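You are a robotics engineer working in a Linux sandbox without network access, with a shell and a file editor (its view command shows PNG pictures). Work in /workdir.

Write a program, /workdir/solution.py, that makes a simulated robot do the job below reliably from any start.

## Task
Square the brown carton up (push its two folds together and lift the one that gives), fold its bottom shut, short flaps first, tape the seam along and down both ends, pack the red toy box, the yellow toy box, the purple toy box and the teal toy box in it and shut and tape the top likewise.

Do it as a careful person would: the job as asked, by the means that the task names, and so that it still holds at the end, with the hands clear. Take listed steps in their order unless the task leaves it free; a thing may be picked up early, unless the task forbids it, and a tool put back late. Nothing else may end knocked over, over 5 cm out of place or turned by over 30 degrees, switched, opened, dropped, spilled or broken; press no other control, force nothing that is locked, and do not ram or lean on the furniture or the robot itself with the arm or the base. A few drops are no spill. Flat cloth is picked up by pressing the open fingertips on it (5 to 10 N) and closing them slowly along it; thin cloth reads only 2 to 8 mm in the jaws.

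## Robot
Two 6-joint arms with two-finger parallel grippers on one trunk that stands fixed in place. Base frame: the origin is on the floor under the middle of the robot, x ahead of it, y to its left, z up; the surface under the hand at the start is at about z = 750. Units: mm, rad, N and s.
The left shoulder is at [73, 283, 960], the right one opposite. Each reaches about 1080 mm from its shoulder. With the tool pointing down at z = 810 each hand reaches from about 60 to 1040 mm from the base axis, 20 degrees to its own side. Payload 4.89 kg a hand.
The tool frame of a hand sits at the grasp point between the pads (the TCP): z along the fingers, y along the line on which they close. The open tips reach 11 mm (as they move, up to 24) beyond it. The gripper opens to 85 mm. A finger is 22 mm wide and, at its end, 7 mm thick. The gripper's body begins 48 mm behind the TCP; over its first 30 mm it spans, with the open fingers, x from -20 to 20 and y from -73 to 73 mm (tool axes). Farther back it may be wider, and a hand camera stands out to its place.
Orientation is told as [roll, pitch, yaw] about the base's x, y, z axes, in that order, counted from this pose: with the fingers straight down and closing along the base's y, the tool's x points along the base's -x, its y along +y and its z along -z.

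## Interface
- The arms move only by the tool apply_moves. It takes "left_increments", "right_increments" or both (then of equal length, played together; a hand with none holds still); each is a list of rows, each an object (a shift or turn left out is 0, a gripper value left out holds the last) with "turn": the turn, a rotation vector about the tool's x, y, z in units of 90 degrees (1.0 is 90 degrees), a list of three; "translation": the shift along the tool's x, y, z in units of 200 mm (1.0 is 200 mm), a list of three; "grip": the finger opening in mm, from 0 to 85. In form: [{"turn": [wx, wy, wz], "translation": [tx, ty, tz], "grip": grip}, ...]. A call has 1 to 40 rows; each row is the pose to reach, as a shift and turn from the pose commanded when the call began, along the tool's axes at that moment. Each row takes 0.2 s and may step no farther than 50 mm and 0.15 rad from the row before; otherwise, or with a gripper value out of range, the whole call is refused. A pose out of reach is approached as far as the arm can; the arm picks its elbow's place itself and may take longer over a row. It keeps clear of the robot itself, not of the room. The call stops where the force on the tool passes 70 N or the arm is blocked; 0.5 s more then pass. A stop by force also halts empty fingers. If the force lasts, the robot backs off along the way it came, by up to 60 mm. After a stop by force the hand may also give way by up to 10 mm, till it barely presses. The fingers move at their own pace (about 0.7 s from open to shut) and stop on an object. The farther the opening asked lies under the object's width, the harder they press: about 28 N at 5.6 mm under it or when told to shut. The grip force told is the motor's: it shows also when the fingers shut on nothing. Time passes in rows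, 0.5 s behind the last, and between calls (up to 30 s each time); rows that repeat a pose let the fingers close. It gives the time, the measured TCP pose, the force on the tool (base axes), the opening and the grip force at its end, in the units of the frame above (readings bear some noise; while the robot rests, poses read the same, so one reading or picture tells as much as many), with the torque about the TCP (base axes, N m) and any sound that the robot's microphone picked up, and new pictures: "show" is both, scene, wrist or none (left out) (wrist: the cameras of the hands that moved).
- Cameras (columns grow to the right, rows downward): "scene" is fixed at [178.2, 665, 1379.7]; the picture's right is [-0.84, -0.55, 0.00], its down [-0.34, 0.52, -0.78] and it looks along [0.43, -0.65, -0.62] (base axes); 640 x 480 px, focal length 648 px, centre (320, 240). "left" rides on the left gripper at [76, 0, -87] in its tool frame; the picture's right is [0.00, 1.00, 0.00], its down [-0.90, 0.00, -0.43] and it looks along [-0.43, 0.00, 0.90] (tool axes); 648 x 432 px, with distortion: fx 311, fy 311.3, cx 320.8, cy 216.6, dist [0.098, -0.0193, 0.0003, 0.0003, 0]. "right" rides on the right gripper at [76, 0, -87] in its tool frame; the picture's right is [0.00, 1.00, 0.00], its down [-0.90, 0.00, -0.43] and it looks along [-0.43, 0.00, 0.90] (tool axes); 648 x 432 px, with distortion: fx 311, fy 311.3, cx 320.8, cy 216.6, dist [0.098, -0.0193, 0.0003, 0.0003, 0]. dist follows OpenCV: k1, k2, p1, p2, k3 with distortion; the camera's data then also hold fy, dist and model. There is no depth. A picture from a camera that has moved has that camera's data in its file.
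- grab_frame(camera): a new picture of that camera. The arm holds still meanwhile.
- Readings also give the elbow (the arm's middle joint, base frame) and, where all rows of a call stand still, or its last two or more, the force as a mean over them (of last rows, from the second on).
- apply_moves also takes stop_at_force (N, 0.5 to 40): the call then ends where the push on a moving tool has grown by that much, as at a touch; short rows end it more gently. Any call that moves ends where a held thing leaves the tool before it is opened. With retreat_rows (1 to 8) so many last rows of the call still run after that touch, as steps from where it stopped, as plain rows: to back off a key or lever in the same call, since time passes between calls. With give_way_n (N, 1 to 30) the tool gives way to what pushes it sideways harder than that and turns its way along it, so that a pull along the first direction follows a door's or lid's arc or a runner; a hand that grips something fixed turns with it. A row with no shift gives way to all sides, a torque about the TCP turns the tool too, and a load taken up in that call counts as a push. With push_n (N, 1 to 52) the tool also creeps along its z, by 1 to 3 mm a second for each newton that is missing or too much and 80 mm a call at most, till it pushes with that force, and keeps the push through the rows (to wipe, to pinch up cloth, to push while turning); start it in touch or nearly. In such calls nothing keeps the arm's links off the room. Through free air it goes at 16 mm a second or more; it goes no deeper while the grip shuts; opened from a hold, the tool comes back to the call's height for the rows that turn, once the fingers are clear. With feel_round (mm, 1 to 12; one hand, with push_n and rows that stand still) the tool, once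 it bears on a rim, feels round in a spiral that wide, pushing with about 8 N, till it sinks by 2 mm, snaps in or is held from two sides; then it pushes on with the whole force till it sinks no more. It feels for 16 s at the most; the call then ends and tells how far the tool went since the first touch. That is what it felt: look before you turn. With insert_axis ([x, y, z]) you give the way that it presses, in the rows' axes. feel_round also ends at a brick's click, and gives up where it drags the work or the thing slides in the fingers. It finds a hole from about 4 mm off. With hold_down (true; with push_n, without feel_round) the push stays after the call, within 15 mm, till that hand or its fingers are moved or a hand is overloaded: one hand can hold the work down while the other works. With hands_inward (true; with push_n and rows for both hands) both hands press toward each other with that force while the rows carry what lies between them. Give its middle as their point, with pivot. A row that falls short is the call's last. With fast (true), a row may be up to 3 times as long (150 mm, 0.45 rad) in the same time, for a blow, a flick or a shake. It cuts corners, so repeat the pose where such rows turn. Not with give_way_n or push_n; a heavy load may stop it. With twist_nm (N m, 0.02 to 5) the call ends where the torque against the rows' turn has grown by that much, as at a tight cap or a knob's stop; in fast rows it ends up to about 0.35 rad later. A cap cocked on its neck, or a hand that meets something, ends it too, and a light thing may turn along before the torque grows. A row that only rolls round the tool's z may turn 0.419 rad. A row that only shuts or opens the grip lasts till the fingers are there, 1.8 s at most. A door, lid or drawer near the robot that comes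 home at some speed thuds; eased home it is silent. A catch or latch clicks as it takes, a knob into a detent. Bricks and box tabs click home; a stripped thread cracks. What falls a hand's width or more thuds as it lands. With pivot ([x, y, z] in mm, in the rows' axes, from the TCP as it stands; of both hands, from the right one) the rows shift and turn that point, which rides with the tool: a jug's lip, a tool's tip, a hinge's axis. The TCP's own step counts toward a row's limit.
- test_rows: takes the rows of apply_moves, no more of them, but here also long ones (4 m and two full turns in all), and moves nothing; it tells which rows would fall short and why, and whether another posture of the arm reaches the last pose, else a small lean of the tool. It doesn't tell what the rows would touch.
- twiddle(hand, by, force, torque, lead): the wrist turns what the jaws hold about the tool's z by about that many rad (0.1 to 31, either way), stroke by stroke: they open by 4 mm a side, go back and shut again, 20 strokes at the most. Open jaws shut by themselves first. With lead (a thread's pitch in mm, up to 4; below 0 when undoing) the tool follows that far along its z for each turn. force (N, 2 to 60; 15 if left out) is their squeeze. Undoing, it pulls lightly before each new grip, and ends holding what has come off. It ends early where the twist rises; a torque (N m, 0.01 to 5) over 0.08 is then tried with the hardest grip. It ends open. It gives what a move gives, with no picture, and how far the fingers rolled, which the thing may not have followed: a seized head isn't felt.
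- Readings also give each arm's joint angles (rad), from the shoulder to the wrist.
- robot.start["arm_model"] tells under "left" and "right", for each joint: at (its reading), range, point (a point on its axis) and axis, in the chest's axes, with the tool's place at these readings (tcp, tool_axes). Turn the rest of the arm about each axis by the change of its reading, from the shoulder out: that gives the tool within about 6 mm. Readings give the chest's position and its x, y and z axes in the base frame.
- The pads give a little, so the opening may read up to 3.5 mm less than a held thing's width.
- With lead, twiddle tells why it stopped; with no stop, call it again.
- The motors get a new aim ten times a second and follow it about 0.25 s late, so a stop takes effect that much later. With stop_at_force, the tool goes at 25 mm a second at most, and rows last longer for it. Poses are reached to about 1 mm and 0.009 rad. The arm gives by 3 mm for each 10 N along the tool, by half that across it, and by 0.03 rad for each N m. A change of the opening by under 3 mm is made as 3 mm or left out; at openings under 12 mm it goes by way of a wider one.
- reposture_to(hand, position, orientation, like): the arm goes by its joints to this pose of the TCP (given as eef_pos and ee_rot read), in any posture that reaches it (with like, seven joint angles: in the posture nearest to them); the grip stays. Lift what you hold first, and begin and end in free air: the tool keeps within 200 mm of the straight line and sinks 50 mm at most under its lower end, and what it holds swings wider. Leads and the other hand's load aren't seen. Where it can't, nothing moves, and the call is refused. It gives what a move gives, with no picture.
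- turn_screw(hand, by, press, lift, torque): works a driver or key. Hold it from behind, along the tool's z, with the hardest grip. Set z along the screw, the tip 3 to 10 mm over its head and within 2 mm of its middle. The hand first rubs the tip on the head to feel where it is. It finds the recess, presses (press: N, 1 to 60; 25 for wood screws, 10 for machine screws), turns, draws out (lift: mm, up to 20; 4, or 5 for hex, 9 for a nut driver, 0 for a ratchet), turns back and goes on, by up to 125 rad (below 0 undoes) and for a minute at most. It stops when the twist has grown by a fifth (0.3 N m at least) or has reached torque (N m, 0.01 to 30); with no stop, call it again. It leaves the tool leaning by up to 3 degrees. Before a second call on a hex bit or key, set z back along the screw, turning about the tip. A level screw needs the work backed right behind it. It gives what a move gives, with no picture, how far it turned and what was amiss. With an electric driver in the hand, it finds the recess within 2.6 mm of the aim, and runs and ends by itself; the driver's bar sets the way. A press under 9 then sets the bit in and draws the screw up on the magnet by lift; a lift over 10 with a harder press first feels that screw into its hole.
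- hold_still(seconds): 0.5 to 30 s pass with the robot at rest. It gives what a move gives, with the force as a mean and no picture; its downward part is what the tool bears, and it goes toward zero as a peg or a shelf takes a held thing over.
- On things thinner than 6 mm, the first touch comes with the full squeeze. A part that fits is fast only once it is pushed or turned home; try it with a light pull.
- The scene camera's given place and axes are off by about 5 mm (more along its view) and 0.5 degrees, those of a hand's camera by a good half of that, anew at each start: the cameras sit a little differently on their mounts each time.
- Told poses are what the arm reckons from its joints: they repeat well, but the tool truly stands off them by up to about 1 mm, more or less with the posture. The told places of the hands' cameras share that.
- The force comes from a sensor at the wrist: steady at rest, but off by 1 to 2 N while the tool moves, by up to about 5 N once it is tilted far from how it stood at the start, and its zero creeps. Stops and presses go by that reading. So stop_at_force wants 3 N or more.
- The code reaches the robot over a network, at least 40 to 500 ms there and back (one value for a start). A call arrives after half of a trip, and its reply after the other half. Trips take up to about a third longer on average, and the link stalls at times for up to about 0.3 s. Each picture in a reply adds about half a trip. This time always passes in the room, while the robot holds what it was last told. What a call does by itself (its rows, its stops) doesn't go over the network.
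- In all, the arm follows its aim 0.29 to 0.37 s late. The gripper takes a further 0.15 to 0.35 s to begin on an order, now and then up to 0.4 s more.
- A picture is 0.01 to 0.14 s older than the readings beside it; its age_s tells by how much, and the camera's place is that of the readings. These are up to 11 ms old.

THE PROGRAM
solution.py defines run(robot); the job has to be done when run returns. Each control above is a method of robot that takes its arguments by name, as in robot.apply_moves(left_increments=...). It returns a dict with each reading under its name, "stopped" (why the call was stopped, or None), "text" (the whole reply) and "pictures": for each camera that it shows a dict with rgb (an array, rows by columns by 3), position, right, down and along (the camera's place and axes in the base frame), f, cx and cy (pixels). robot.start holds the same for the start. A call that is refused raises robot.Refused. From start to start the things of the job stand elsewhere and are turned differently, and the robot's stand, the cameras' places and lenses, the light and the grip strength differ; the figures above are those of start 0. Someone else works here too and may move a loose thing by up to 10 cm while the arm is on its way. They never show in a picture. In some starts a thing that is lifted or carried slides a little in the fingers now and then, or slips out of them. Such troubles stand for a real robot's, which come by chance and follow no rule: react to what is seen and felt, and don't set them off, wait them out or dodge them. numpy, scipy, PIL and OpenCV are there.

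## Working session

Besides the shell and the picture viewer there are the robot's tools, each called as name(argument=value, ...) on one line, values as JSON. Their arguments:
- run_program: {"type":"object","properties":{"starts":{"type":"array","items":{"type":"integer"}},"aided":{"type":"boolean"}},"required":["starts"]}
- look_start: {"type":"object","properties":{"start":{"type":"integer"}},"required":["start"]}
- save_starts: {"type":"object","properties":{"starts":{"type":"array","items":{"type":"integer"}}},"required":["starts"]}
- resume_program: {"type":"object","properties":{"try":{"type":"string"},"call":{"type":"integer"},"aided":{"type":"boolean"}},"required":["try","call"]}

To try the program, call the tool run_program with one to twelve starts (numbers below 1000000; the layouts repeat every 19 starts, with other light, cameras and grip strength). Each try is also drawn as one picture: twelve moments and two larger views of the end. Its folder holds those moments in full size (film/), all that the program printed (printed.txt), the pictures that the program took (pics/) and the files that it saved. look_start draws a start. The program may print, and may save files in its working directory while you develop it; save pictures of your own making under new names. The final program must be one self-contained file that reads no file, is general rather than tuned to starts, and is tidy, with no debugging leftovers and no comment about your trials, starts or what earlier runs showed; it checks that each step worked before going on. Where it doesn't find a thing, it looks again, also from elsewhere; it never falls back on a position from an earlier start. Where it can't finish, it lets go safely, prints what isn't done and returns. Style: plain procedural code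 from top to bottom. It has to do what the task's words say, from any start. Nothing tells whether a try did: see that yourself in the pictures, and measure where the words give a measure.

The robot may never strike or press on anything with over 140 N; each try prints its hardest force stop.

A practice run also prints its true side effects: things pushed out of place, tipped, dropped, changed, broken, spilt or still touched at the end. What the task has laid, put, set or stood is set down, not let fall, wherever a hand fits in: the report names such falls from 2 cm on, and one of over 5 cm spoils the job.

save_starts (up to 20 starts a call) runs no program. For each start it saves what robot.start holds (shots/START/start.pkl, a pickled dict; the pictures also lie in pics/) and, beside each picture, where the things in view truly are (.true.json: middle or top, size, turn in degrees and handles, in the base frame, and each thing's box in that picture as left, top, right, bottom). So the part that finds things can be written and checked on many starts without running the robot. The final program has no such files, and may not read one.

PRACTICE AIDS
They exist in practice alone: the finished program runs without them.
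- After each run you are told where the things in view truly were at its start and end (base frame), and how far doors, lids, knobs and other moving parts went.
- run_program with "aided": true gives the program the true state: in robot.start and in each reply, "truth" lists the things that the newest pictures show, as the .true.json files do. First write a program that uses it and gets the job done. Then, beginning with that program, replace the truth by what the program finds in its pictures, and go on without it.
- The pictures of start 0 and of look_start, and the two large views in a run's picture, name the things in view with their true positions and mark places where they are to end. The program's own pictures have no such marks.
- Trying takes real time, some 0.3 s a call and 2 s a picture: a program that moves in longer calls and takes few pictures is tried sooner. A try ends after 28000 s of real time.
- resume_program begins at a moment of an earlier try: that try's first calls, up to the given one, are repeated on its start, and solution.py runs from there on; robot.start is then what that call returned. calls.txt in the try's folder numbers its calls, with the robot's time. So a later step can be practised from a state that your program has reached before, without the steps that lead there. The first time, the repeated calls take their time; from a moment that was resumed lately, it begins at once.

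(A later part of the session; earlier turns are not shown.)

```bash
cd /workdir/src; cat b_see.py; cat c_arm.py
```

```text
# ---------------------------------------------------------------- shapes

def block(low, high):
    return np.array(list(itertools.product(*zip(low, high))), float)


def disc(middle, radius):
    return np.array([middle + radius * heading(a) for a in range(0, 360, 15)])


def hinge(out):
    """Middle of the upper flap's hinge on the carton's side `out`."""
    return out * 111.5 + 47 * Z if out[0] else out * 76.5 + 50.5 * Z


def carton_shape(short, far, near, legs):
    """Walls and flaps, the upper flaps folded by these angles; legs: it stands on its other flaps."""
    parts = [] if legs else [block((-112, -77, -53), (112, 77, -50))]
    for out, angle, width in ((X, short, 71), (-X, short, 71), (Y, far, 106), (-Y, near, 106)):
        top, along = hinge(out), np.cross(Z, out)
        foot = top * vec(1, 1, -1)
        edges = [(top, foot, width + 6), (top, top + 75 * (Z * cos(angle) - out * sin(angle)), width)]
        if legs:
            edges.append((foot, foot - 75 * Z, width))
        parts += [np.array([end + side * half * along for end in (a, b) for side in (-1, 1)]) for a, b, half in edges]
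    return parts


def tube_shape(angle):
    """The carton lying open on a long wall, about the middle of its walls."""
    slant = vec(77 * cos(angle), 0, 77 * sin(angle))
    ring = [-111 * X - slant, 111 * X - slant, 111 * X + slant, -111 * X + slant]
    return [np.array([p + y * Y for p in (ring[i - 1], ring[i]) for y in (-125, 125)]) for i in range(4)]


FLAT_SHAPE = [block((-185, -125.5, 0), (185, 125.5, 7))]
TOY_SHAPE = [block((-26, -48, -20), (26, 48, 20))]
GUN_SHAPE = [disc(vec(31, 10, 27), 37), block((-153, -27, -15), (-34, -7, 15))]
LEAFLET_SLOPE = unit(vec(0, 136, 265))

# hue from, hue to, least and most saturation
COLOURS = {"red": (-18, 13, 0.25, 1), "yellow": (39, 58, 0.36, 1), "purple": (245, 290, 0.2, 1),
           "teal": (165, 198, 0.24, 1), "card": (20, 39, 0.28, 1), "tape": (18, 38, 0.6, 1), "print": (20, 42, 0.16, 1)}
TOYS = ("red", "yellow", "purple", "teal")


# ---------------------------------------------------------------- seeing

def colour_cast(image):
    """The camera's colour of the grey that fills most of a wide view."""
    level = image.sum(2) + 1
    shares = image / level[..., None]
    lit = (level > np.percentile(level, 35)) & (level < 740)
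    grey = np.median(shares[lit], 0)
    for _ in range(3):
        grey = np.median(shares[lit & (np.abs(shares - grey).max(2) < 0.02)], 0)
    return 3 * grey


def view_from(picture, camera):
    lens = np.array([[picture["f"], 0, picture["cx"]], [0, picture.get("fy", picture["f"]), picture["cy"]], [0, 0, 1]])
    image = np.asarray(picture["rgb"], np.float32)
    if picture.get("dist") is not None:
        image = cv2.undistort(image, lens, np.asarray(picture["dist"], float))
    image = cv2.GaussianBlur(image, (0, 0), 0.8)
    if camera not in state["casts"]:
        state["casts"][camera] = colour_cast(image)
    hue, saturation, value = cv2.split(cv2.cvtColor((image / state["casts"][camera]).astype(np.float32), cv2.COLOR_RGB2HSV))
    value /= np.percentile(value, 70)
    axes = np.column_stack([picture["right"], picture["down"], picture["along"]])
    place = pose(picture["position"], axes) @ pose(state["mounts"].get(camera, np.zeros(3)))
    hidden = (value < 0.12) | ((value < 0.5) & (saturation < 0.25))
    return {"camera": place, "lens": lens, "hue": (hue + 60) % 360 - 60, "saturation": saturation, "seen": ~hidden}


def grab(camera):
    return view_from(state["robot"].grab_frame(camera=camera)["pictures"][camera], camera)


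def pixels(view, points):
    rays = (points - view["camera"][:3, 3]) @ view["camera"][:3, :3] @ view["lens"].T
    return rays[..., :2] / np.maximum(rays[..., 2:], 10)


def point_at(view, pixel, height):
    ray = view["camera"][:3, :3] @ np.linalg.solve(view["lens"], [*pixel, 1])
    return view["camera"][:3, 3] + ray * (height - view["camera"][2, 3]) / min(ray[2], -0.05)


def coloured(view, colour):
    low, high, pale, strong = COLOURS[colour]
    mask = (view["hue"] > low) & (view["hue"] < high) & (view["saturation"] > pale) & (view["saturation"] <= strong)
    return (mask & view["seen"]).astype(np.uint8)


def patches(view, colour):
    """A colour's mask, with the print on the toy boxes filled in, and the middles of its largest patches."""
    mask = cv2.morphologyEx(coloured(view, colour), cv2.MORPH_OPEN, np.ones((2, 2), np.uint8), anchor=(0, 0))
    mask = np.roll(mask, (1, 1), (0, 1)) & coloured(view, colour)
    count, labels, stats, middles = cv2.connectedComponentsWithStats(cv2.dilate(mask, np.ones((5, 5), np.uint8)))
    largest = [i for i in 1 + np.argsort(-stats[1:, cv2.CC_STAT_AREA])[:4] if stats[i, cv2.CC_STAT_AREA] > 150]
    if colour in TOYS:
        for i in largest:
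            cv2.fillConvexPoly(mask, cv2.convexHull(cv2.findNonZero(mask * (labels == i))), 1)
    return mask, [middles[i] for i in largest]


def outline(view, frame, shape, corner, size):
    canvas = np.zeros(size[::-1], np.uint8)
    for part in shape:
        points = np.clip(pixels(view, carried(frame, part)) - corner, -2000, 2000)
        cv2.fillConvexPoly(canvas, cv2.convexHull(np.round(points * 16).astype(np.int32)), 255, cv2.LINE_AA, 4)
    return canvas


def match(view, mask, frame, shape):
    """How well a shape covers the mask, from 0 to 1; what is hidden or out of the picture counts a little against it."""
    edge = 200
    size = (mask.shape[1] + 2 * edge, mask.shape[0] + 2 * edge)
    drawn = outline(view, frame, shape, (-edge, -edge), size) > 127
    inside = drawn[edge:-edge, edge:-edge]
    ring = cv2.dilate(inside.astype(np.uint8), np.ones((13, 13), np.uint8)) > 0
    shown = (inside & view["seen"]).sum()
    return (inside & (mask > 0)).sum() / (shown + (ring & ~inside & (mask > 0)).sum() + 0.6 * (drawn.sum() - shown) + 1)


def fit(sights, model, start, steps):
    """Adjusts a model's numbers till its outline lies on the masks; sights: (view, mask) pairs.

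    model(numbers) gives a frame and a shape. Tells the match and the numbers.
    """
    frame, shape = model(start)
    windows = []
    for view, mask in sights:
        spots = pixels(view, carried(frame, np.vstack(shape)))
        limit = np.array(mask.shape[::-1])
        low = np.clip(spots.min(0) - 60, 0, limit - 2).astype(int)
        high = np.clip(spots.max(0) + 60, low + 2, limit).astype(int)
        weights = cv2.GaussianBlur((2.0 * mask - 1) * (view["seen"] | (mask > 0)), (0, 0), 1.2).astype(np.float32)
        windows.append((view, low, tuple(high - low), weights[low[1]:high[1], low[0]:high[0]].copy()))

    def cost(numbers):
        drawing = model(numbers)
        return -sum(float(np.vdot(outline(view, *drawing, low, size), weights)) for view, low, size, weights in windows)

    for scale in (1, 0.3):
        simplex = start + np.vstack([np.zeros(len(steps)), scale * np.diag(steps)])
        start = minimize(cost, start, method="Nelder-Mead", options={"initial_simplex": simplex, "xatol": 0.05, "fatol": 1e9, "maxfev": 250}).x
    return np.mean([match(view, mask, *model(start)) for view, mask in sights]), start


def refine(sights, frame, shape):
    """Shifts and turns a shape on the table till it fits; tells the match and the frame."""
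    def model(numbers):
        return placed(*numbers[:2], frame[2, 3], numbers[2]), shape

    quality, numbers = fit(sights, model, np.r_[frame[:2, 3], bearing(frame[:3, 0])], (12, 12, 6))
    return quality, model(numbers)[0]


def find(view, colour, shape, height, yaws, anchor=np.zeros(3)):
    """The best place of a shape in a view, as (match, frame); anchor: the middle of its largest patch of colour."""
    mask, middles = patches(view, colour)
    best = (0.0, None)
    for middle in middles:
        point = point_at(view, middle, height + anchor[2])
        guesses = [placed(*(point - rot(Z, yaw) @ anchor)[:2], height, yaw) for yaw in yaws]
        quality, frame = refine([(view, mask)], max(guesses, key=lambda guess: match(view, mask, guess, shape)), shape)
        if quality > best[0] and 100 < frame[0, 3] < 1200 and abs(frame[1, 3]) < 900:
            best = (quality, frame)
    return best


def find_flat(view):
    return find(view, "card", FLAT_SHAPE, TABLE, range(-165, -10, 15))


def find_toy(view, colour):
    return find(view, colour, TOY_SHAPE, TABLE + 20, range(0, 180, 15))


def find_gun(view):
    return find(view, "red", GUN_SHAPE, TABLE + 29, range(-180, 180, 15), vec(31, 10, 27))


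def find_leaflet(views):
    """The leaflet's frame, from its two rows of four brown drawings on white."""
    def on_sheet(spots):
        return np.array([x * X - 96 * Y + up * LEAFLET_SLOPE for x, up in spots])

    columns = (-156, -52, 52, 156)
    drawn = on_sheet([(x + dx, up) for x in columns for dx in (-25, 0, 25) for up in (55, 85, 190, 215, 235)])
    blank = on_sheet([(x, up) for x in range(-200, 201, 25) for up in (15, 140, 280)]
                     + [(x, up) for x in (-206, 206) for up in range(40, 260, 25)])

    def best_of(xs, ys, yaws, blur):
        maps = [np.pad(cv2.GaussianBlur(coloured(view, "print") * 1.0, (0, 0), blur), 1) for view in views]
        places = np.array([(x, y, TABLE) for x in xs for y in ys])
        results = []
        for yaw in yaws:
            score = 0
            for view, brown in zip(views, maps):
                for spots, weight in ((drawn, 1), (blank, -1.5)):
                    at = np.round(pixels(view, places[:, None] + spots @ rot(Z, yaw).T)).astype(int) + 1
                    score += weight * brown[at[..., 1].clip(0, brown.shape[0] - 1), at[..., 0].clip(0, brown.shape[1] - 1)].mean(1)
            results.append((score.max(), *places[score.argmax(), :2], yaw))
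        return max(results)

    _, x, y, yaw = best_of(range(500, 1150, 15), range(-500, 400, 15), range(-140, -9, 7), 3)
    near = np.arange(-18, 19, 3)
    quality, x, y, yaw = best_of(x + near, y + near, yaw + near / 3, 1.5)
    return quality, placed(x, y, TABLE, yaw)


def viewing(point, toward, tilt, distance):
    """The pose in which a hand's camera sees a point, well clear of the fingers, from this side and this far off."""
    axes = leaning(toward, tilt - 13, toward)
    return pose(point + distance * (toward * sin(tilt) + Z * cos(tilt)) - axes @ vec(76, 0, -87), axes)


# ---------------------------------------------------------------- room for the arms

def balls(start, end, radius, count):
    return np.c_[np.linspace(start, end, count), np.full(count, radius)]


def moved_balls(frame, spheres):
    return np.c_[carried(frame, spheres[:, :3]), spheres[:, 3]]


def gap(a, b):
    return (cdist(a[:, :3], b[:, :3]) - a[:, 3:] - b[:, 3]).min()


def gap_to_block(spheres, frame, half):
    beyond = np.abs((spheres[:, :3] - frame[:3, 3]) @ frame[:3, :3]) - half
    return (np.linalg.norm(np.maximum(beyond, 0), axis=1) + np.minimum(beyond.max(1), 0) - spheres[:, 3]).min()


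HAND_BALLS = np.array([(0, side * y, z, r) for y, z, r in ((20, 0, 16), (40, -25, 20), (52, -65, 22), (20, -62, 24)) for side in (-1, 1)]
                      + [(0, 0, -112, 40), (0, 0, -145, 41), (-42, 0, -100, 25), (82, 0, -101, 27), (54, 0, -117, 22)], float)
GUN_BALLS = np.vstack([balls((139, -50, -16), (139, -50, 16), 14, 3), balls((-140, -17, 0), (-40, -17, 0), 20, 5),
                       [np.r_[vec(31, 10, 0) + 26 * heading(a), 33] for a in range(0, 360, 60)], [(100, -25, 0, 26)]])


def arm_at(hand, tool, load=None):
    """The arm as a heap of balls, and the room (in mm, or the like) that it has to its limits and to the robot."""
    mirror = vec(1, -1 if hand == "left" else 1, 1)
    base, pointing, camera = vec(60, -420, 960), tool[:3, 2] * mirror, tool[:3, 0] * mirror
    wrist = tool[:3, 3] * mirror - 242 * pointing
    swing = bearing(wrist - base) - np.degrees(np.arcsin(min(1, 134 / np.linalg.norm((wrist - base)[:2]))))
    ahead, inward = heading(swing), heading(swing + 90)
    pitch = np.degrees(np.arctan2(-pointing @ ahead, -pointing[2]))
    link = ahead * cos(pitch) - Z * sin(pitch)
    knuckle = wrist - 100 * link
    out, up = (knuckle - base) @ ahead, knuckle[2] - base[2]
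    span = np.hypot(out, up)
    bend = np.degrees(np.arccos(np.clip((span ** 2 - 425 ** 2 - 392 ** 2) / (2 * 425 * 392), -1, 1)))
    slant = np.degrees(np.arctan2(out, up) - np.arctan2(392 * sin(bend), 425 + 392 * cos(bend)))
    elbow = base + 425 * (ahead * sin(slant) + Z * cos(slant))
    roll = np.degrees(np.arccos(np.clip(-camera @ link, -1, 1)))
    sideways = np.degrees(np.arcsin(np.clip(abs(pointing @ inward), 0, 1)))
    mirror = np.r_[mirror, 1]
    upper = np.vstack([balls(base + 138 * inward, elbow + 138 * inward, 56, 9), balls(base - 140 * Z, base, 65, 3)]) * mirror
    fore = np.vstack([balls(elbow + 120 * inward, elbow, 58, 3), balls(elbow, knuckle - 127 * inward, 43, 9),
                      balls(knuckle - 142 * inward, knuckle, 52, 4)]) * mirror
    end = np.vstack([np.vstack([balls(knuckle, wrist, 48, 3), balls(wrist, wrist + 105 * pointing, 42, 3)]) * mirror,
                     moved_balls(tool, HAND_BALLS)] + ([] if load is None else [load]))
    free = np.vstack([fore, end])
    mast = (np.hypot(free[:, 0] + 20, free[:, 1]) - free[:, 3] - 90).min()
    room = min(gap(end, upper), mast + 15, (158 - bend) * 6, 815 - span, (80 - sideways) * 5, (170 - roll) * 4)
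    state["why"] = dict(own=gap(end, upper), mast=mast + 15, elbow=(158 - bend) * 6, far=815 - span, side=(80 - sideways) * 5, roll=(170 - roll) * 4)  #D
    return np.vstack([upper, free]), room


def room_at(left, right, things, gun=None):
    """The least room that the arms have in these poses; things: (frame, half size) of what stands about."""
    a, room_a = arm_at("left", left)
    why = {"L" + k: v for k, v in state["why"].items()}  #D
    b, room_b = arm_at("right", right, None if gun is None else moved_balls(gun, GUN_BALLS))
    why.update({"R" + k: v for k, v in state["why"].items()}, arms=gap(a, b))  #D
    both = np.vstack([a[12:], b[12:]])
    why.update({"thing%d" % i: gap_to_block(both, *t) + 10 for i, t in enumerate(things)}); state["why"] = min(why, key=why.get)  #D
    return min([room_a, room_b, gap(a, b)] + [gap_to_block(both, *thing) + 10 for thing in things])
```

```bash
cd /workdir/src; cat d_act.py; cat e_plan.py; cat z_dev.py; for f in t1 t2 t3 t4 t5; do echo "## $f"; cat $f.py; done
```

```text
# ---------------------------------------------------------------- squaring up

SLIDE = 140.0


def top_fold(angle):
    """Where the right fold is, seen from the left one, when the short walls stand at this angle."""
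    return vec(220 + 150 * cos(angle), 0, 2 + 150 * sin(angle))


def backstop(shift, angle=0):
    tilt = max(0, angle - 68)
    axes = leaning(-X, tilt, -X)
    return pose(vec(shift - 1, 0, 2 + 22 * sin(tilt)) - axes @ vec(-11, 0, 24), axes)


def fold_pusher(angle, squeeze=0, lift=0):
    fold = top_fold(angle)
    slope = np.degrees(np.arctan2(fold[2], fold[0])) + lift
    point = vec(-1, 0, 3) + (np.linalg.norm(fold) + 2 - squeeze) * vec(cos(slope), 0, sin(slope))
    axes = leaning(-X, slope, X)
    return pose(point - axes @ vec(-11, 0, 19), axes)


def corner_fork(angle, shift, rise=0):
    """The half open fingers set astride the upper right corner."""
    axes = leaning(X, min(25, (180 - angle) * 0.3), -Y)
    back = 45 * cos(25) + 45 * sin(25) * np.tan(np.radians(np.clip(90 - angle, 0, 25)))
    point = top_fold(angle) + vec(shift - back, 0, 1 + rise)
    return pose(point - axes @ vec(0, -np.sign(axes[0, 1]) * 22.5, tip_reach(45)), axes)


def pop_open(fold):
    """Pushes the two folds together, lifts the right one and creases the tube; fold: the left fold's frame."""
    left, right = shifted(backstop(0), -6 * X), shifted(fold_pusher(0), 6 * X)
    travel(fold @ shifted(left, 50 * Z), fold @ shifted(right, 50 * Z), grips=(0, 0), tag="over folds")
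    move_both(fold, [(left, right)], step=8, tag="down")
    move_both(fold, [(backstop(0), fold_pusher(0, 6))], step=4, tag="in")
    lifts = [fold_pusher(2, 8, 4), fold_pusher(2, 20, 8.5), fold_pusher(2, 22, 10), fold_pusher(45)]
    move(right=[fold @ p for p in lifts], step=4, tag="pop")
    angles = (52, 60, 68, 75, 82, 90, 80, 68, 55, 42, 28)
    move_both(fold, [(backstop(0, a), fold_pusher(a)) for a in angles], step=14, tag="crease")
    move(right=[fold @ shifted(fold_pusher(28), 8 * X), fold @ shifted(fold_pusher(28), vec(8, 0, 70))], tag="off")


def bend_square(fold):
    """Bends the tube over to the left, so far that it springs back to square."""
    move(right=fold @ corner_fork(28, 14, 70), grips=(None, 45), tag="fork over")
    move(right=[fold @ corner_fork(28, 14), fold @ corner_fork(28, 0)], step=10, tag="fork")
    pairs = []
    for angle in np.linspace(28, 104, 11)[1:]:
        shift = min(SLIDE, 160 * (cos(28) - cos(angle)))
        pairs.append((backstop(shift, angle), corner_fork(angle, shift, np.interp(angle, (75, 90), (1, -1)))))
    move_both(fold, pairs, step=8, tag="to 104"); peek()  #D
    away = shifted(pairs[-1][0], vec(-40, 0, 45))
    move(left=[fold @ away, fold @ shifted(away, vec(-130, 0, 160))], step=25, tag="left away")
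    move(right=[fold @ corner_fork(a, SLIDE, -1) for a in (110, 116, 122, 127, 131, 133)], step=8, rest=2, tag="over"); peek()  #D
    back = [corner_fork(a, SLIDE, 4 + (133 - a) / 4) for a in (133, 122, 111, 100, 90)]
    move(right=[fold @ p for p in back + [corner_fork(90, SLIDE + 30, 90)]], step=10, tag="back"); peek()  #D


# ---------------------------------------------------------------- turning the carton

def clamp(roll, half):
    """Both hands with a fingertip on the middle of each end wall, rolled about the seam's direction."""
    turn = pose(axes=rot(X, -roll))
    return [turn @ touching(side * half * X, side * X, leaning(side * X, 47, -Y)) for side in (-1, 1)]


def turn_carton(start, end, first_roll, last_roll):
    """Carries the carton between the fingertips; a quarter roll brings its near side to the top."""
    wide = clamp(first_roll, 135)
    travel(*[start @ shifted(p, 60 * Z) for p in clamp(first_roll, 150)], grips=(0, 0), tag="beside")
    move_both(start, [wide, clamp(first_roll, 119)], step=12, tag="near")
    move_both(start, [clamp(first_roll, 109)], step=4, rest=2, tag="squeeze"); peek()  #D
    ways = [[], []]
    for part in np.linspace(0, 1, 10):
        frame = between(start, end, part)
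        angle = part * (last_roll - first_roll)
        if last_roll != first_roll:
            frame[2, 3] = TABLE + (start[2, 3] - TABLE) * cos(angle) + (end[2, 3] - TABLE) * sin(angle)
        for way, p in zip(ways, clamp(first_roll + angle, 109)):
            way.append(shifted(frame, 10 * Z) @ p)
    move(*ways, step=15, turn=5, tag="turn")
    move_both(shifted(end, -1 * Z), [clamp(last_roll, 109)], step=4, rest=2, tag="set down")
    move_both(end, [clamp(last_roll, 118)], step=5, tag="loose")
    move_both(end, [clamp(last_roll, 145), [shifted(p, 100 * Z) for p in clamp(last_roll / 2, 165)]], step=25, tag="free"); peek()  #D


# ---------------------------------------------------------------- folding the flaps

def flap_axes(out, angle):
    """The way from hinge to edge and the outer normal of the flap on the side `out`, folded by angle."""
    return Z * cos(angle) - out * sin(angle), out * cos(angle) + Z * sin(angle)


def on_short_flap(out, angle, clear=0):
    along, normal = flap_axes(out, angle)
    return touching(hinge(out) + 15 * Y + 44 * along + (1.5 + clear) * normal, normal, leaning(out, 25, -Y))


def on_both_short_flaps(out, angle, clear=0):
    """An open hand: one finger folds the flap on the side `out`, the other comes down on the opposite one."""
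    along, normal = flap_axes(out, angle)
    return touching(hinge(out) - 36 * Y + 65.5 * along + (1.5 + clear) * normal, normal, leaning(X, 0, -Y), 85, -out[0])


def on_long_flap(out, side, angle, above=0):
    """Shut fingers that come from the end `out`, on the edge of the far flap (side 1) or the near one (-1).

    Bearing down there, they keep the light carton from sliding.
    """
    along, normal = flap_axes(side * Y, angle)
    point = hinge(side * Y) + 45 * out + 75 * along + 1.5 * normal + above * Z
    return touching(point, flap_axes(side * Y, 65)[1], rot(X, -25 * side) @ leaning(out, 22, -Y))


def near_end(box):
    """The end whose hand has the longer way to the far flap, and so takes the near one."""
    return X if box[0, 0] > 0 else -X


def fold_long_flap(box, out, side, last_angle):
    """Finds a flap's edge by touch and folds the flap in."""
    above = 9 - feel(hand_at(out), box @ on_long_flap(out, side, 0, 9), -Z, 6, 19)
    way = [on_long_flap(out, side, a, np.interp(a, (20, 60), (above, 0))) for a in np.linspace(0, last_angle, 14)]
    move_at(box, out, way, step=7, rest=2, gently=True, tag="fold"); peek()  #D


def let_go_of_flap(box, out, side):
    way = [on_long_flap(out, side, a) for a in (70, 55, 40)] + [on_long_flap(out, side, 30, 70)]
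    move_at(box, out, way, step=12, tag="let go")


def fold_flaps(box):
    """Folds both short flaps in, then both long ones, which keep the short ones down."""
    travel(*[box @ shifted(on_short_flap(out, 0, 16), 60 * Z) for out in (-X, X)], grips=(0, 0), tag="over short")
    steps = [(0, 16)] + [(angle, 0) for angle in np.linspace(0, 90, 10)]
    move_both(box, [[on_short_flap(out, *step) for out in (-X, X)] for step in steps], step=10, rest=2, gently=True, tag="short"); peek()  #D
    out = near_end(box)
    move_at(box, out, [on_short_flap(out, a) for a in (70, 50, 35)] + [shifted(on_short_flap(out, 35), 70 * Z)], step=15, tag="up")
    move_at(box, out, [shifted(on_both_short_flaps(out, 45, 10), 45 * Z)], grip=85, step=20, rest=4, tag="open")
    way = [on_both_short_flaps(out, 45, 10)] + [on_both_short_flaps(out, a) for a in (45, 60, 70, 80, 92)]
    move_at(box, out, way, step=10, rest=2, gently=True, tag="both"); peek()  #D
    move_at(box, -out, [shifted(on_short_flap(-out, 90), 115 * Z - 25 * out), on_long_flap(-out, 1, 0, 40)], step=20, tag="to far")
    fold_long_flap(box, -out, 1, 60)
    move_at(box, out, [shifted(on_both_short_flaps(out, 90), 115 * Z + 20 * out)], step=15, tag="up")
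    move_at(box, out, [on_long_flap(out, -1, 0, 40)], grip=0, step=15, tag="to near")
    move_at(box, -out, [on_long_flap(-out, 1, a) for a in (70, 80, 87)], step=7, rest=2, gently=True, tag="far"); peek()  #D
    let_go_of_flap(box, -out, 1)
    fold_long_flap(box, out, -1, 87)
    let_go_of_flap(box, out, -1); peek()  #D


# ---------------------------------------------------------------- taping

ROLLER = vec(139, -50, 0)
LID = 53.0


def gun_grasp(tilt=35):
    """The tool in the gun's frame. It leans back, as the gun's weight would turn it in the jaws anyway."""
    turn = rot(Y, -tilt)
    return pose(vec(-50, -17, -14) + turn @ vec(-8, 0, 21), turn @ leaning(X, 0, -X))


def gun_at(along, height, angle):
    """The gun with its roller at this place of the seam; angle: of the handle over the way it goes."""
    forward = -vec(cos(angle), 0, sin(angle))
    axes = np.column_stack([forward, np.cross(Y, forward), Y])
    return pose(vec(along, 0, LID + height) - axes @ ROLLER, axes)


def on_lid(along, across, height, side):
    """The open left hand on the long flaps, its wrist leaning toward this bearing."""
    return touching(vec(along, across, LID + height), Z, leaning(heading(side), 32, heading(side)), 85)


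def best_hold(box, ahead):
    """The left hand's place on the lid, ahead of the gun or behind it, that leaves most room: (room, pose)."""
    if ahead:
        holds = [on_lid(68, 0, 0, side) for side in (210, 330)]
        checks = [((-160, 65, 88), vec(0, -200, 70)), ((-150, -62, 88), 65 * Z), ((-150, -62, 88), 0 * Z), ((-105, 22, 88), 15 * Z)]
    else:
        holds = [on_lid(along, -20, 0, side) for along, side in ((0, 210), (-40, 250), (-40, 290))]
        checks = [((0, 12, 65), vec(0, -150, 30)), ((100, 12, 42), 25 * Z), ((130, -62, 42), 0 * Z), ((170, -62, 60), 0 * Z)]
    things = obstacles(gun=False)
    rooms = [min(room_at(box @ shifted(hold, shift), box @ gun_at(*place) @ gun_grasp(40), things, box @ gun_at(*place))
                 for place, shift in checks) for hold in holds]
    return max(rooms), holds[np.argmax(rooms)]


def take_gun():
    """Takes the gun by its handle and lifts it."""
    grasp = state["gun"] @ gun_grasp()
    travel(right=shifted(grasp, 90 * Z), grips=(None, 55), tag="over gun")
    move(right=grasp, step=15, tag="down")
    move(grips=(None, 0), rest=5, tag="shut")
    move(right=[shifted(grasp, 30 * Z)], step=6, tag="lift")
    move(right=[shifted(grasp, 220 * Z)], step=20, rest=3, tag="lift")


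def return_gun():
    place = state["gun"] @ state["grasp"]
    travel(right=shifted(place, 60 * Z), step=25, turn=6, tag="over place")
    feel("right", shifted(place, 14 * Z), -Z, 7, 30)
    move(grips=(None, 55), rest=4, tag="open"); peek()  #D
    move(right=shifted(state["right"], 150 * Z), step=20, tag="up")


def gun_pose(box, *place):
    return box @ gun_at(*place) @ state["grasp"]


def roll(box, places, inward, push, depth):
    """Rolls the tape on through these places, keeping up the push; tells how deep the gun is led for that."""
    inward = box[:3, :3] @ inward
    for place in places:
        move(right=shifted(gun_pose(box, *place), depth * inward), step=8, turn=4, rest=2, tag=None)
        felt = (state["free force"] - force("right")) @ inward
        log("     ", np.round(place).tolist(), "d %.1f F" % depth, (force("right") - state["free force"]) @ box[:3, :3], carried(np.linalg.inv(box) @ measured("right") @ np.linalg.inv(state["grasp"]), ROLLER) - LID * Z)  #D
        if felt < 1:
            raise Trouble("the roller lost touch with the carton")
        depth += np.clip((push - felt) * (0.35 if inward[2] < -0.5 else 0.8), -4, 4)
    return depth


def tape_seam(box):
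    """Lays one strip: up the first end, along the seam and down the other end, and cuts it."""
    ahead, behind = best_hold(box, True)[1], best_hold(box, False)[1]
    travel(box @ shifted(ahead, vec(0, -200, 70)), grips=(85, None), tag="left waits")
    move(right=shifted(state["right"], Z * (box[2, 3] + 200 - state["right"][2, 3])), step=25, tag="gun up")
    move(right=[gun_pose(box, -160, 65, 88), gun_pose(box, -150, -62, 88)], step=25, turn=6, tag="beside"); true_grasp()  #D
    move(left=box @ shifted(ahead, 65 * Z), step=25, tag="left over")
    move(box @ shifted(ahead, -11 * Z), step=8, rest=2, gently=True, tag="straddle"); peek()  #D
    #HERE
    state["heard"] = ""
    depth = feel("right", gun_pose(box, -137, -64, 88), box[:3, 0], 6.5, 36) - 14
    first = roll(box, [(-123, height, 88) for height in (-52, -38, -24, -10)], X, 6, depth) - 123
    move(right=[gun_pose(box, first, 4, 88), gun_pose(box, first - 5, 24, 88)], step=8, tag="corner")
    depth = feel("right", gun_pose(box, -100, 24, 88), -Z, 10, 24) - 12; peek()  #D
    move(left=[box @ shifted(ahead, 18 * Z), box @ shifted(ahead, vec(0, -150, 30)), box @ shifted(behind, vec(0, -150, 30))], step=15, tag="left off"); peek()  #D
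    depth = roll(box, [(along, 12, 65 - 0.23 * along) for along in range(-80, 101, 20)], -Z, 9, depth); peek()  #D
    move(left=box @ shifted(behind, 25 * Z), step=20, tag="left on")
    move(box @ shifted(behind, -11 * Z), step=8, rest=2, gently=True, tag="straddle")
    move(right=[gun_pose(box, 112, 12 - depth, 42), gun_pose(box, 136, 14 - depth, 42)], step=6, tag="corner")
    depth = feel("right", gun_pose(box, 136, -12, 42), -box[:3, 0], 6.5, 32) - 13
    depth = roll(box, [(123, height, 42) for height in (-25, -38, -51, -64)], -X, 6, depth); peek()  #D
    if "snap" in state["heard"]:
        raise Trouble("the tape broke off")
    for angle in range(45, 62, 3):
        roll(box, [(123, -64, angle)], -X, 6, depth)
        if "snap" in state["heard"]:
            break
    peek()  #D
    move(right=gun_pose(box, 170, -64, angle), step=10, tag="off")
    move(right=gun_pose(box, 180, 60, angle), step=20, tag="up")
    move(box @ shifted(behind, 25 * Z), step=10, tag="left up")
    move(box @ shifted(behind, vec(0, -150, 70)), step=20, tag="clear"); peek()  #D


# ---------------------------------------------------------------- packing

def toy_grasp(side):
    """The tool in a toy box's frame: off its middle, so that the camera finds room in the carton."""
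    return pose(vec(0, side * 20, 10), leaning(X, 0, side * Y))


def in_carton(along, height, end):
    """The tool in the carton, with the toy box toward one end and this high over the floor."""
    return pose(vec(end * along, 0, height - 17), leaning(X, 0, -end * X))


def take_toy(toy, side):
    grasp = toy @ toy_grasp(side)
    travel(shifted(grasp, 70 * Z), grips=(70, None), tag="over toy")
    move(grasp, step=12, tag="down")
    move(grips=(45, None), rest=5, tag="shut")
    move(shifted(grasp, 30 * Z), step=10, rest=3, tag="lift")


def stow_toy(box, count):
    end, floor = (-1, 1)[count % 2], 40 * (count // 2)
    travel(box @ in_carton(0, 195, end), height=985, tag="over carton"); peek()  #D
    move([box @ in_carton(0, 105, end), box @ in_carton(33, 95, end), box @ in_carton(33, floor + 10, end)], step=8, gently=True, tag="in")
    feel("left", state["left"], -Z, 4, 20); peek()  #D
    move(grips=(62, None), rest=4, tag="open")
    move([box @ in_carton(33, 195, end)], step=15, tag="out"); peek()  #D
# ---------------------------------------------------------------- choosing places

LYING, STANDING, UPRIGHT = TABLE + 78, TABLE + 126, TABLE + 53


def at_height(frame, height):
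    return shifted(frame, Z * (height - frame[2, 3]))


def obstacles(gun=True):
    leaflet = state["leaflet"] @ pose(-96 * Y + 150 * LEAFLET_SLOPE, axes_from(LEAFLET_SLOPE, X))
    things = [(pose((600, 0, TABLE - 50)), vec(330, 900, 50)), (leaflet, vec(210, 4, 152))] + [(toy, vec(26, 48, 20)) for toy in state["toys"].values()]
    if gun:
        things += [(state["gun"] @ pose(45 * X), vec(110, 62, 29)), (state["gun"] @ pose((-93, -17, 0)), vec(62, 12, 18))]
    return things


def ground_room(box, depth, flat):
    """Room round a carton of this half depth; the table is known to be there between the things on it."""
    rim = np.vstack([np.linspace(a, b, 8) for a, b in itertools.combinations(block((-113, -depth, 0), (113, depth, 0))[::2], 2)])
    rim = np.c_[carried(at_height(box, TABLE + 15), rim), np.zeros(len(rim))]
    things = obstacles()[1:]
    known = [carried(frame, block(-half, half)) for frame, half in things] + [carried(flat, FLAT_SHAPE[0])]
    sides = ConvexHull(np.vstack(known)[:, :2]).equations
    feet = carried(box, block((-113, -78, 0), (113, 78, 0)))[:, :2]
    overhang = (feet @ sides[:, :2].T + sides[:, 2]).max()
    return min([gap_to_block(rim, *thing) + 10 for thing in things] + [30 - 2 * overhang])


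def turn_room(start, end, roll, quarter):
    things = obstacles()
    poses = [[start @ p for p in clamp(roll, 150)], [end @ p for p in clamp(roll + quarter, 150)]]
    return min(room_at(*pair, things) for pair in poses)


def best_roll(start, end, quarter):
    """The hands' first roll that leaves most room for a turn of the carton, as (room, roll)."""
    rolls = (-35, -45, -25, -55) if quarter else (15, 0, 30, -15, 45, -30)
    return max(((min(turn_room(start, end, roll, quarter), 60), roll) for roll in rolls), key=lambda option: option[0])


def facing(box):
    """The same carton with its x axis toward the robot's right."""
    return box @ pose(axes=rot(Z, 180 if box[1, 0] > 0 else 0))


def work_room(place, enough):
    """The room for folding and taping at this place; gives up once it is under `enough`."""
    room, things = 60, obstacles()
    for height in (STANDING, UPRIGHT):
        box = at_height(place, height)
        for ahead in (True, False):
            room = min(room, best_hold(box, ahead)[0])
            if room < enough:
                return room
        box = facing(box)
        out = near_end(box)
        pairs = [(on_short_flap(out, 0, 16), on_short_flap(-out, 0, 16)), (on_both_short_flaps(out, 90), on_long_flap(-out, 1, 0)),
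                 (on_long_flap(out, -1, 0, 40), on_long_flap(-out, 1, 87))]
        for pair in pairs:
            left, right = pair if out[0] < 0 else pair[::-1]
            room = min(room, room_at(box @ left, box @ right, things))
        room = min(room, best_roll(box, box, 0)[0])
    return room


def flip_room(place, enough):
    lying = at_height(place, LYING)
    room = best_roll(lying, at_height(place, UPRIGHT), 90)[0]
    return room if room < enough else min(room, best_roll(at_height(place, STANDING), lying, 90)[0])


def best_place(flat, yaws, depth, arms_room):
    """The place near the flat carton where the carton and the arms have most room."""
    best = (-1e9, None)
    shifts = sorted(itertools.product(range(-160, 161, 20), repeat=2), key=lambda shift: np.hypot(*shift))
    for (dx, dy), yaw in itertools.product(shifts, yaws):
        place = placed(flat[0, 3] + dx, flat[1, 3] + dy, TABLE, yaw)
        room = min(ground_room(place, depth, flat), 45)
        if room > best[0]:
            room = min(room, arms_room(place, best[0]))
        if room > best[0]:
            best = (room, place)
        if best[0] >= 45:
            break
    return best


def plan_places(flat):
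    state["flip place"] = best_place(flat, (-90, -80, -100, -70, -110, -55, -40), 130, flip_room)[1]
    state["work place"] = best_place(flat, (-130, -120, -140, -110, 150, 135, 165), 80, work_room)[1]




# ---- development only
import builtins
np.set_printoptions(precision=1, suppress=True, linewidth=200)
def log(*a):
    with open("log.txt", "a") as f: builtins.print(*a, file=f)
TRUTH = {}
class Counted:
    def __init__(s, robot): s.r = robot; s.n = 0; s.start = robot.start; s.Refused = robot.Refused; s.note(robot.start)
    def note(s, r):
        for t in r.get("truth") or []: TRUTH[t["name"]] = dict(t, at=s.n)
    def __getattr__(s, name):
        def call(**k):
            s.n += 1; r = getattr(s.r, name)(**k); s.note(r); return r
        return call
def begin(robot):
    state.update(robot=Counted(robot), reply=robot.start, heard="")
    state.update({h: measured(h) for h in HANDS})
def report(tag, hands=HANDS, last=True):
    r = state["reply"]
    known = ("time", "left_", "right_", "chest", "pictures", "truth", "left joints", "right joints", "stopped in", "hardest press", "stops so far")
    extra = [l for l in r["text"].split("\n") if l and not l.startswith(known)]
    if not ((last and tag is not None) or extra or r["stopped"]): return
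    s = "#%d t%.0f %s" % (state["robot"].n, r["time"], tag)
    f = lambda v, p="%.0f": ",".join(p % x for x in v)
    for h in hands:
        M = measured(h); d, a = apart(M, state[h])
        s += " | %s %s%s F%s w%.0f" % (h[0].upper(), f(M[:3, 3]), " e%.0f/%.1f" % (d, a) if d > 2 or a > 0.8 else "", f(force(h), "%.1f"), opening(h))
    if r["stopped"]: s += " STOP " + str(r["stopped"]).replace("the force on the tool changed by as much as was asked", "touch").replace("stopped in ", "").replace("the commanded pose is now the measured one", "[sync]")[:150]
    if extra: s += " TXT " + " / ".join(extra)[:300]
    log(s)
def peek(*cams):
    if not state.get("peek", True): return
    n0 = state["robot"].n
    for c in cams or ("scene", "left", "right"): state["robot"].grab_frame(camera=c)
    s = " ".join("%s%s=%d" % (n.split()[2][0], n.split()[3][0].upper(), t["now"]) for n, t in sorted(TRUTH.items(), key=lambda k: k[0].split()[::-1]) if "now" in t and t["at"] > n0 and (abs(t["now"]) > 2 or "wall" in n))
    log("      ", s, true_box(n0))
def true_box(n0=-1):
    """middle of the walls and yaw, from whatever walls were seen"""
    W = {n.split()[2]: np.array(t["centre"]) for n, t in TRUTH.items() if n.endswith("wall") and t["at"] > n0}
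    c = TRUTH.get("brown carton")
    if c and c["at"] > n0: W["front"] = np.array(c["centre"])
    for a, b in (("left", "right"), ("front", "back")):
        if a in W and b in W: return (W[a] + W[b]) / 2, c and c["yaw"], c and c["tilt"]
    return W
def true_pose(name, z=None):
    t = TRUTH[name]; return placed(t["centre"][0], t["centre"][1], z or t["centre"][2], t["yaw"])
def true_grasp():
    """tool in the gun's frame, from the gun's centre and handle as truly placed"""
    state["robot"].grab_frame(camera="right"); t = TRUTH["red tape gun"]; H = gun_grasp(); Gi = H @ np.linalg.inv(measured("right"))
    c, hd = [carried(Gi, p) for p in (t["centre"], t["handles"][0])]
    a = np.degrees(np.arctan2(hd[2] - c[2], c[0] - hd[0])); log("      gun in hand", c, hd, "%.1f" % a, t["at"] - state["robot"].n)
    return np.linalg.inv(pose(vec(c[0], 0, c[2]), rot(Y, a))) @ H
def roller_report(box):
    log("      roller", carried(np.linalg.inv(box) @ measured("right") @ np.linalg.inv(state["grasp"]), ROLLER) - LID * Z, "M", np.round(state["reply"]["right_moment"], 2).tolist(), "L", force("left"))
def box_now(z):
    state["peek"] = True; peek(); b = true_box(); return placed(b[0][0], b[0][1], z, b[1])
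def true_things():
    state.update(leaflet=true_pose("leaflet", TABLE), toys={c: true_pose(c + " toy box") for c in TOYS}, gun=true_pose("red tape gun"))
def see_ends(box):
    box = facing(box)
    travel(*[box @ viewing(side * 112 * X + 25 * Z, rot(Z, side * -15) @ (side * X), 55, 250) for side in (-1, 1)], grips=(85, 85), tag="ends"); peek("left", "right")
def true_frame(expected):
    """the carton as it truly stands, from the walls seen"""
    n0 = state["robot"].n; keep = state.get("peek", True); state["peek"] = True; peek(); state["peek"] = keep
    W = {n.split()[2]: np.array(t["centre"]) for n, t in TRUTH.items() if n.endswith("wall") and t["at"] > n0}
    if "left" in W and "right" in W: c = (W["left"] + W["right"]) / 2; yaw = bearing(W["right"] - W["left"])
    else: log("no truth", W); return expected
    e = bearing(expected[:3, 0]); yaw = e + (yaw - e + 90) % 180 - 90
    log("      box", c, "%.1f" % yaw, "expected", expected[:3, 3], "%.1f" % e)
    return placed(c[0], c[1], expected[2, 3], yaw)
def turn_to(start, end):
    q = 0 if abs(start[2, 3] - end[2, 3]) < 1 else 90
    start, end = facing(start), facing(end)
    room, roll = best_roll(start, end, q); log("room", room, roll)
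    turn_carton(start, end, roll, roll + q)
    return true_frame(end)
## t1
def run(robot):
    begin(robot)
    c = true_pose("brown carton", TABLE); fold = c @ pose(-110 * X)
    pop_open(fold); peek()
    bend_square(fold)
    p = true_box()[0]
    lying = placed(p[0], p[1], 828, -90); box = placed(500, -190, 876, -130)
    turn_carton(lying, box, -35, 55)
    fold_flaps(box)
## t2
def run(robot):
    begin(robot)
    box = placed(478.5, -251, 876, -119)
    see_ends(box)
    travel(*[box @ viewing(side * 112 * X + 25 * Z, rot(Z, side * -80) @ (side * X), 55, 250) for side in (-1, 1)], grips=(85, 85), tag="ends"); peek("left", "right")
## t3
import pickle
def run(robot):
    begin(robot)
    out = []
    R = pose((560, 130, 1000), leaning(-Y, 62, -Y + 0 * Z) @ np.eye(3))
    R = pose((560, -120, 1130), leaning(-Y, 72, -Y))
    for cam, grip in ((-X, 58), (-Y, 58)):
        L = pose((560, 130, 1000), leaning(X, 0, cam))
        move(L, R, grips=(grip, 85), rest=4)
        r = robot.grab_frame(camera="right"); out.append((measured("left"), r["pictures"]["right"]))
    pickle.dump(out, open("hand.pkl", "wb"))
## t4
def run(robot):
    begin(robot)
    state.update(leaflet=placed(821,-235,750,-90), gun=placed(516,-571,779,10), toys={c: placed(x,y,770,a) for c,(x,y,a) in zip(TOYS,((440,224,-95),(604,19,106),(596,206,90),(382,90,116)))})
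    state["peek"] = False
    F = placed(487, -155, LYING, -90); W = placed(507, -255, STANDING, 135)
    box = true_frame(placed(488.5, -295, LYING, -90))
    log(best_roll(box, facing(W), 90))
    box = turn_to(box, at_height(F, STANDING)); box = turn_to(box, W)
    fold_flaps(box)
    box = true_frame(W)
    take_gun(); state["grasp"] = true_grasp()
    state["peek"] = True
    tape_seam(box)
    return_gun()
    box = true_frame(W)
## t5
def run(robot):
    begin(robot)
    box = placed(506, -253, 876, 135); state["peek"] = False
    state["grasp"] = true_grasp()
    state["free force"] = vec(-1.45, -0.1, -4.75)
    depth = -2.3
    depth = roll(box, [(-78, 12, 76), (-76, 12, 68), (-74, 12, 60), (-72, 12, 52), (-70, 12, 45)], -Z, 5, depth)
    for along in range(-64, 100, 6):
        push = np.interp(along, (-64, 100), (4.0, 0.5))
        move(right=gun_pose(box, along, 12 - depth, 45), step=8, rest=4, tag=None)
        felt = (force("right") - vec(-1.45, 0.8, -4.15))[2]
        log(along, "%.1f %.1f" % (push, felt), "rip" if "rip" in state["reply"]["text"] else "")
        depth += 0.5 * (push - felt)
    move(right=gun_pose(box, 110, 60, 45), rest=6, tag="free")
    state["peek"] = True; peek("left")
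```

```bash
cd /workdir; ls; ls dev; cat dev/last.sh dev/mont.py dev/pic.py dev/p7.py; ls shots | head -50; ls runs 2>/dev/null | tail -5
```

```text
__pycache__
dev
pics
runs
shots
solution.py
src
src_v1
start0
tab.py
view
base.py
c1.py
c2.py
e1.py
e10.py
e11.py
e12.py
e13.py
e14.py
e15.py
e16.py
e17.py
e18.py
e19.py
e2.py
e20.py
e21.py
e3.py
e4.py
e5.py
e6.py
e7.py
e8.py
e9.py
flap.py
flip.py
fm.py
gun.py
last.sh
lay.py
layouts.pkl
mk.sh
model.py
mont.py
p1.py
p10.py
p11.py
p12.py
p13.py
p14.py
p2.py
p3.py
p4.py
p5.py
p6.py
p7.py
p8.py
p9.py
pic.py
probe_rows.pkl
sq.py
t.py
v1.py
v2.py
vis.py
#!/bin/bash
d=$(ls -d /workdir/runs/*/ | tail -1); echo $d; cat $d/log.txt | tail -${1:-200}; tail -8 $d/printed.txt; ls $d/pics | grep png | tr '\n' ' ' | tail -c ${2:-600}
import sys,glob
from PIL import Image, ImageDraw
# mont.py out cols scale files...
out,cols,sc=sys.argv[1],int(sys.argv[2]),float(sys.argv[3])
fs=sys.argv[4:]
ims=[Image.open(f).convert('RGB') for f in fs]
w=int(max(i.width for i in ims)*sc);h=int(max(i.height for i in ims)*sc)
W=Image.new('RGB',(w*cols,h*((len(ims)+cols-1)//cols)))
for k,(i,f) in enumerate(zip(ims,fs)):
    i=i.resize((int(i.width*sc),int(i.height*sc)),Image.LANCZOS)
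    ImageDraw.Draw(i).text((3,3),f.split('/')[-1],fill=(255,255,0))
    W.paste(i,((k%cols)*w,(k//cols)*h))
W.save('/workdir/view/'+out+'.png')
import glob,json,sys
exec(''.join(open(f).read() for f in sorted(glob.glob('/workdir/src/[a-h]_*.py'))))
from PIL import Image
np.set_printoptions(precision=1,suppress=True,linewidth=200)
state.update(casts={},mounts={})
def picture(f):
    j=json.load(open(f[:-4]+'.json')); j=dict(j); j['rgb']=np.array(Image.open(f).convert('RGB')); return j
import pickle,time,glob,sys
exec(''.join(open(f).read() for f in sorted(glob.glob('/workdir/src/[a-e]_*.py'))))
L=pickle.load(open('/workdir/dev/layouts.pkl','rb'))
G={2:(516,-671),3:(1016,-428),5:(466,-521),6:(466,-471),8:(416,-521),9:(416,-521),11:(516,-521),12:(466,-421),14:(566,-671),15:(516,-621),17:(566,-621),18:(466,-521)}
def setup(k):
    l=L[k]; state.update(leaflet=l['leaflet'],toys={c:l[c] for c in TOYS},gun=placed(*G[k],779,55 if k==3 else 10) if k in G else l['gun']); return l['flat']
f=lambda r:'%.0f@%.0f,%.0f,%.0f'%(r[0],*r[1][:2,3],bearing(r[1][:3,0]))
if __name__=='__main__':
  for k in range(int(sys.argv[1]),19,2):
    flat=setup(k); t0=time.time()
    F=best_place(flat,(-90,-80,-100,-70,-110,-55,-40),130,flip_room); W=best_place(flat,(-130,-120,-140,-110,150,135,165),80,work_room)
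    tube=at_height(flat@pose((-185+SLIDE+105-50,0,0)),LYING)
    flip_room(F[1],F[0]+.01); whyf=state['why']
    work_room(W[1],W[0]+.01); why=state['why']
    print(k,'flat',f((0,flat)),'F',f(F),whyf,'g%.0f'%ground_room(F[1],130,flat),'W',f(W),why,'g%.0f'%ground_room(W[1],80,flat),'first %.0f %d'%best_roll(tube,at_height(F[1],STANDING),90),'or %.0f %d'%best_roll(tube,at_height(F[1],LYING),0),'carry %.0f %d'%best_roll(at_height(F[1],UPRIGHT),facing(at_height(W[1],UPRIGHT)),0),'%.0fs'%(time.time()-t0),flush=True)
0
1
10
11
12
13
14
15
16
17
18
2
3
4
5
6
7
8
9
053_start1
054_start1
055_start1
056_start1
057_start1
```

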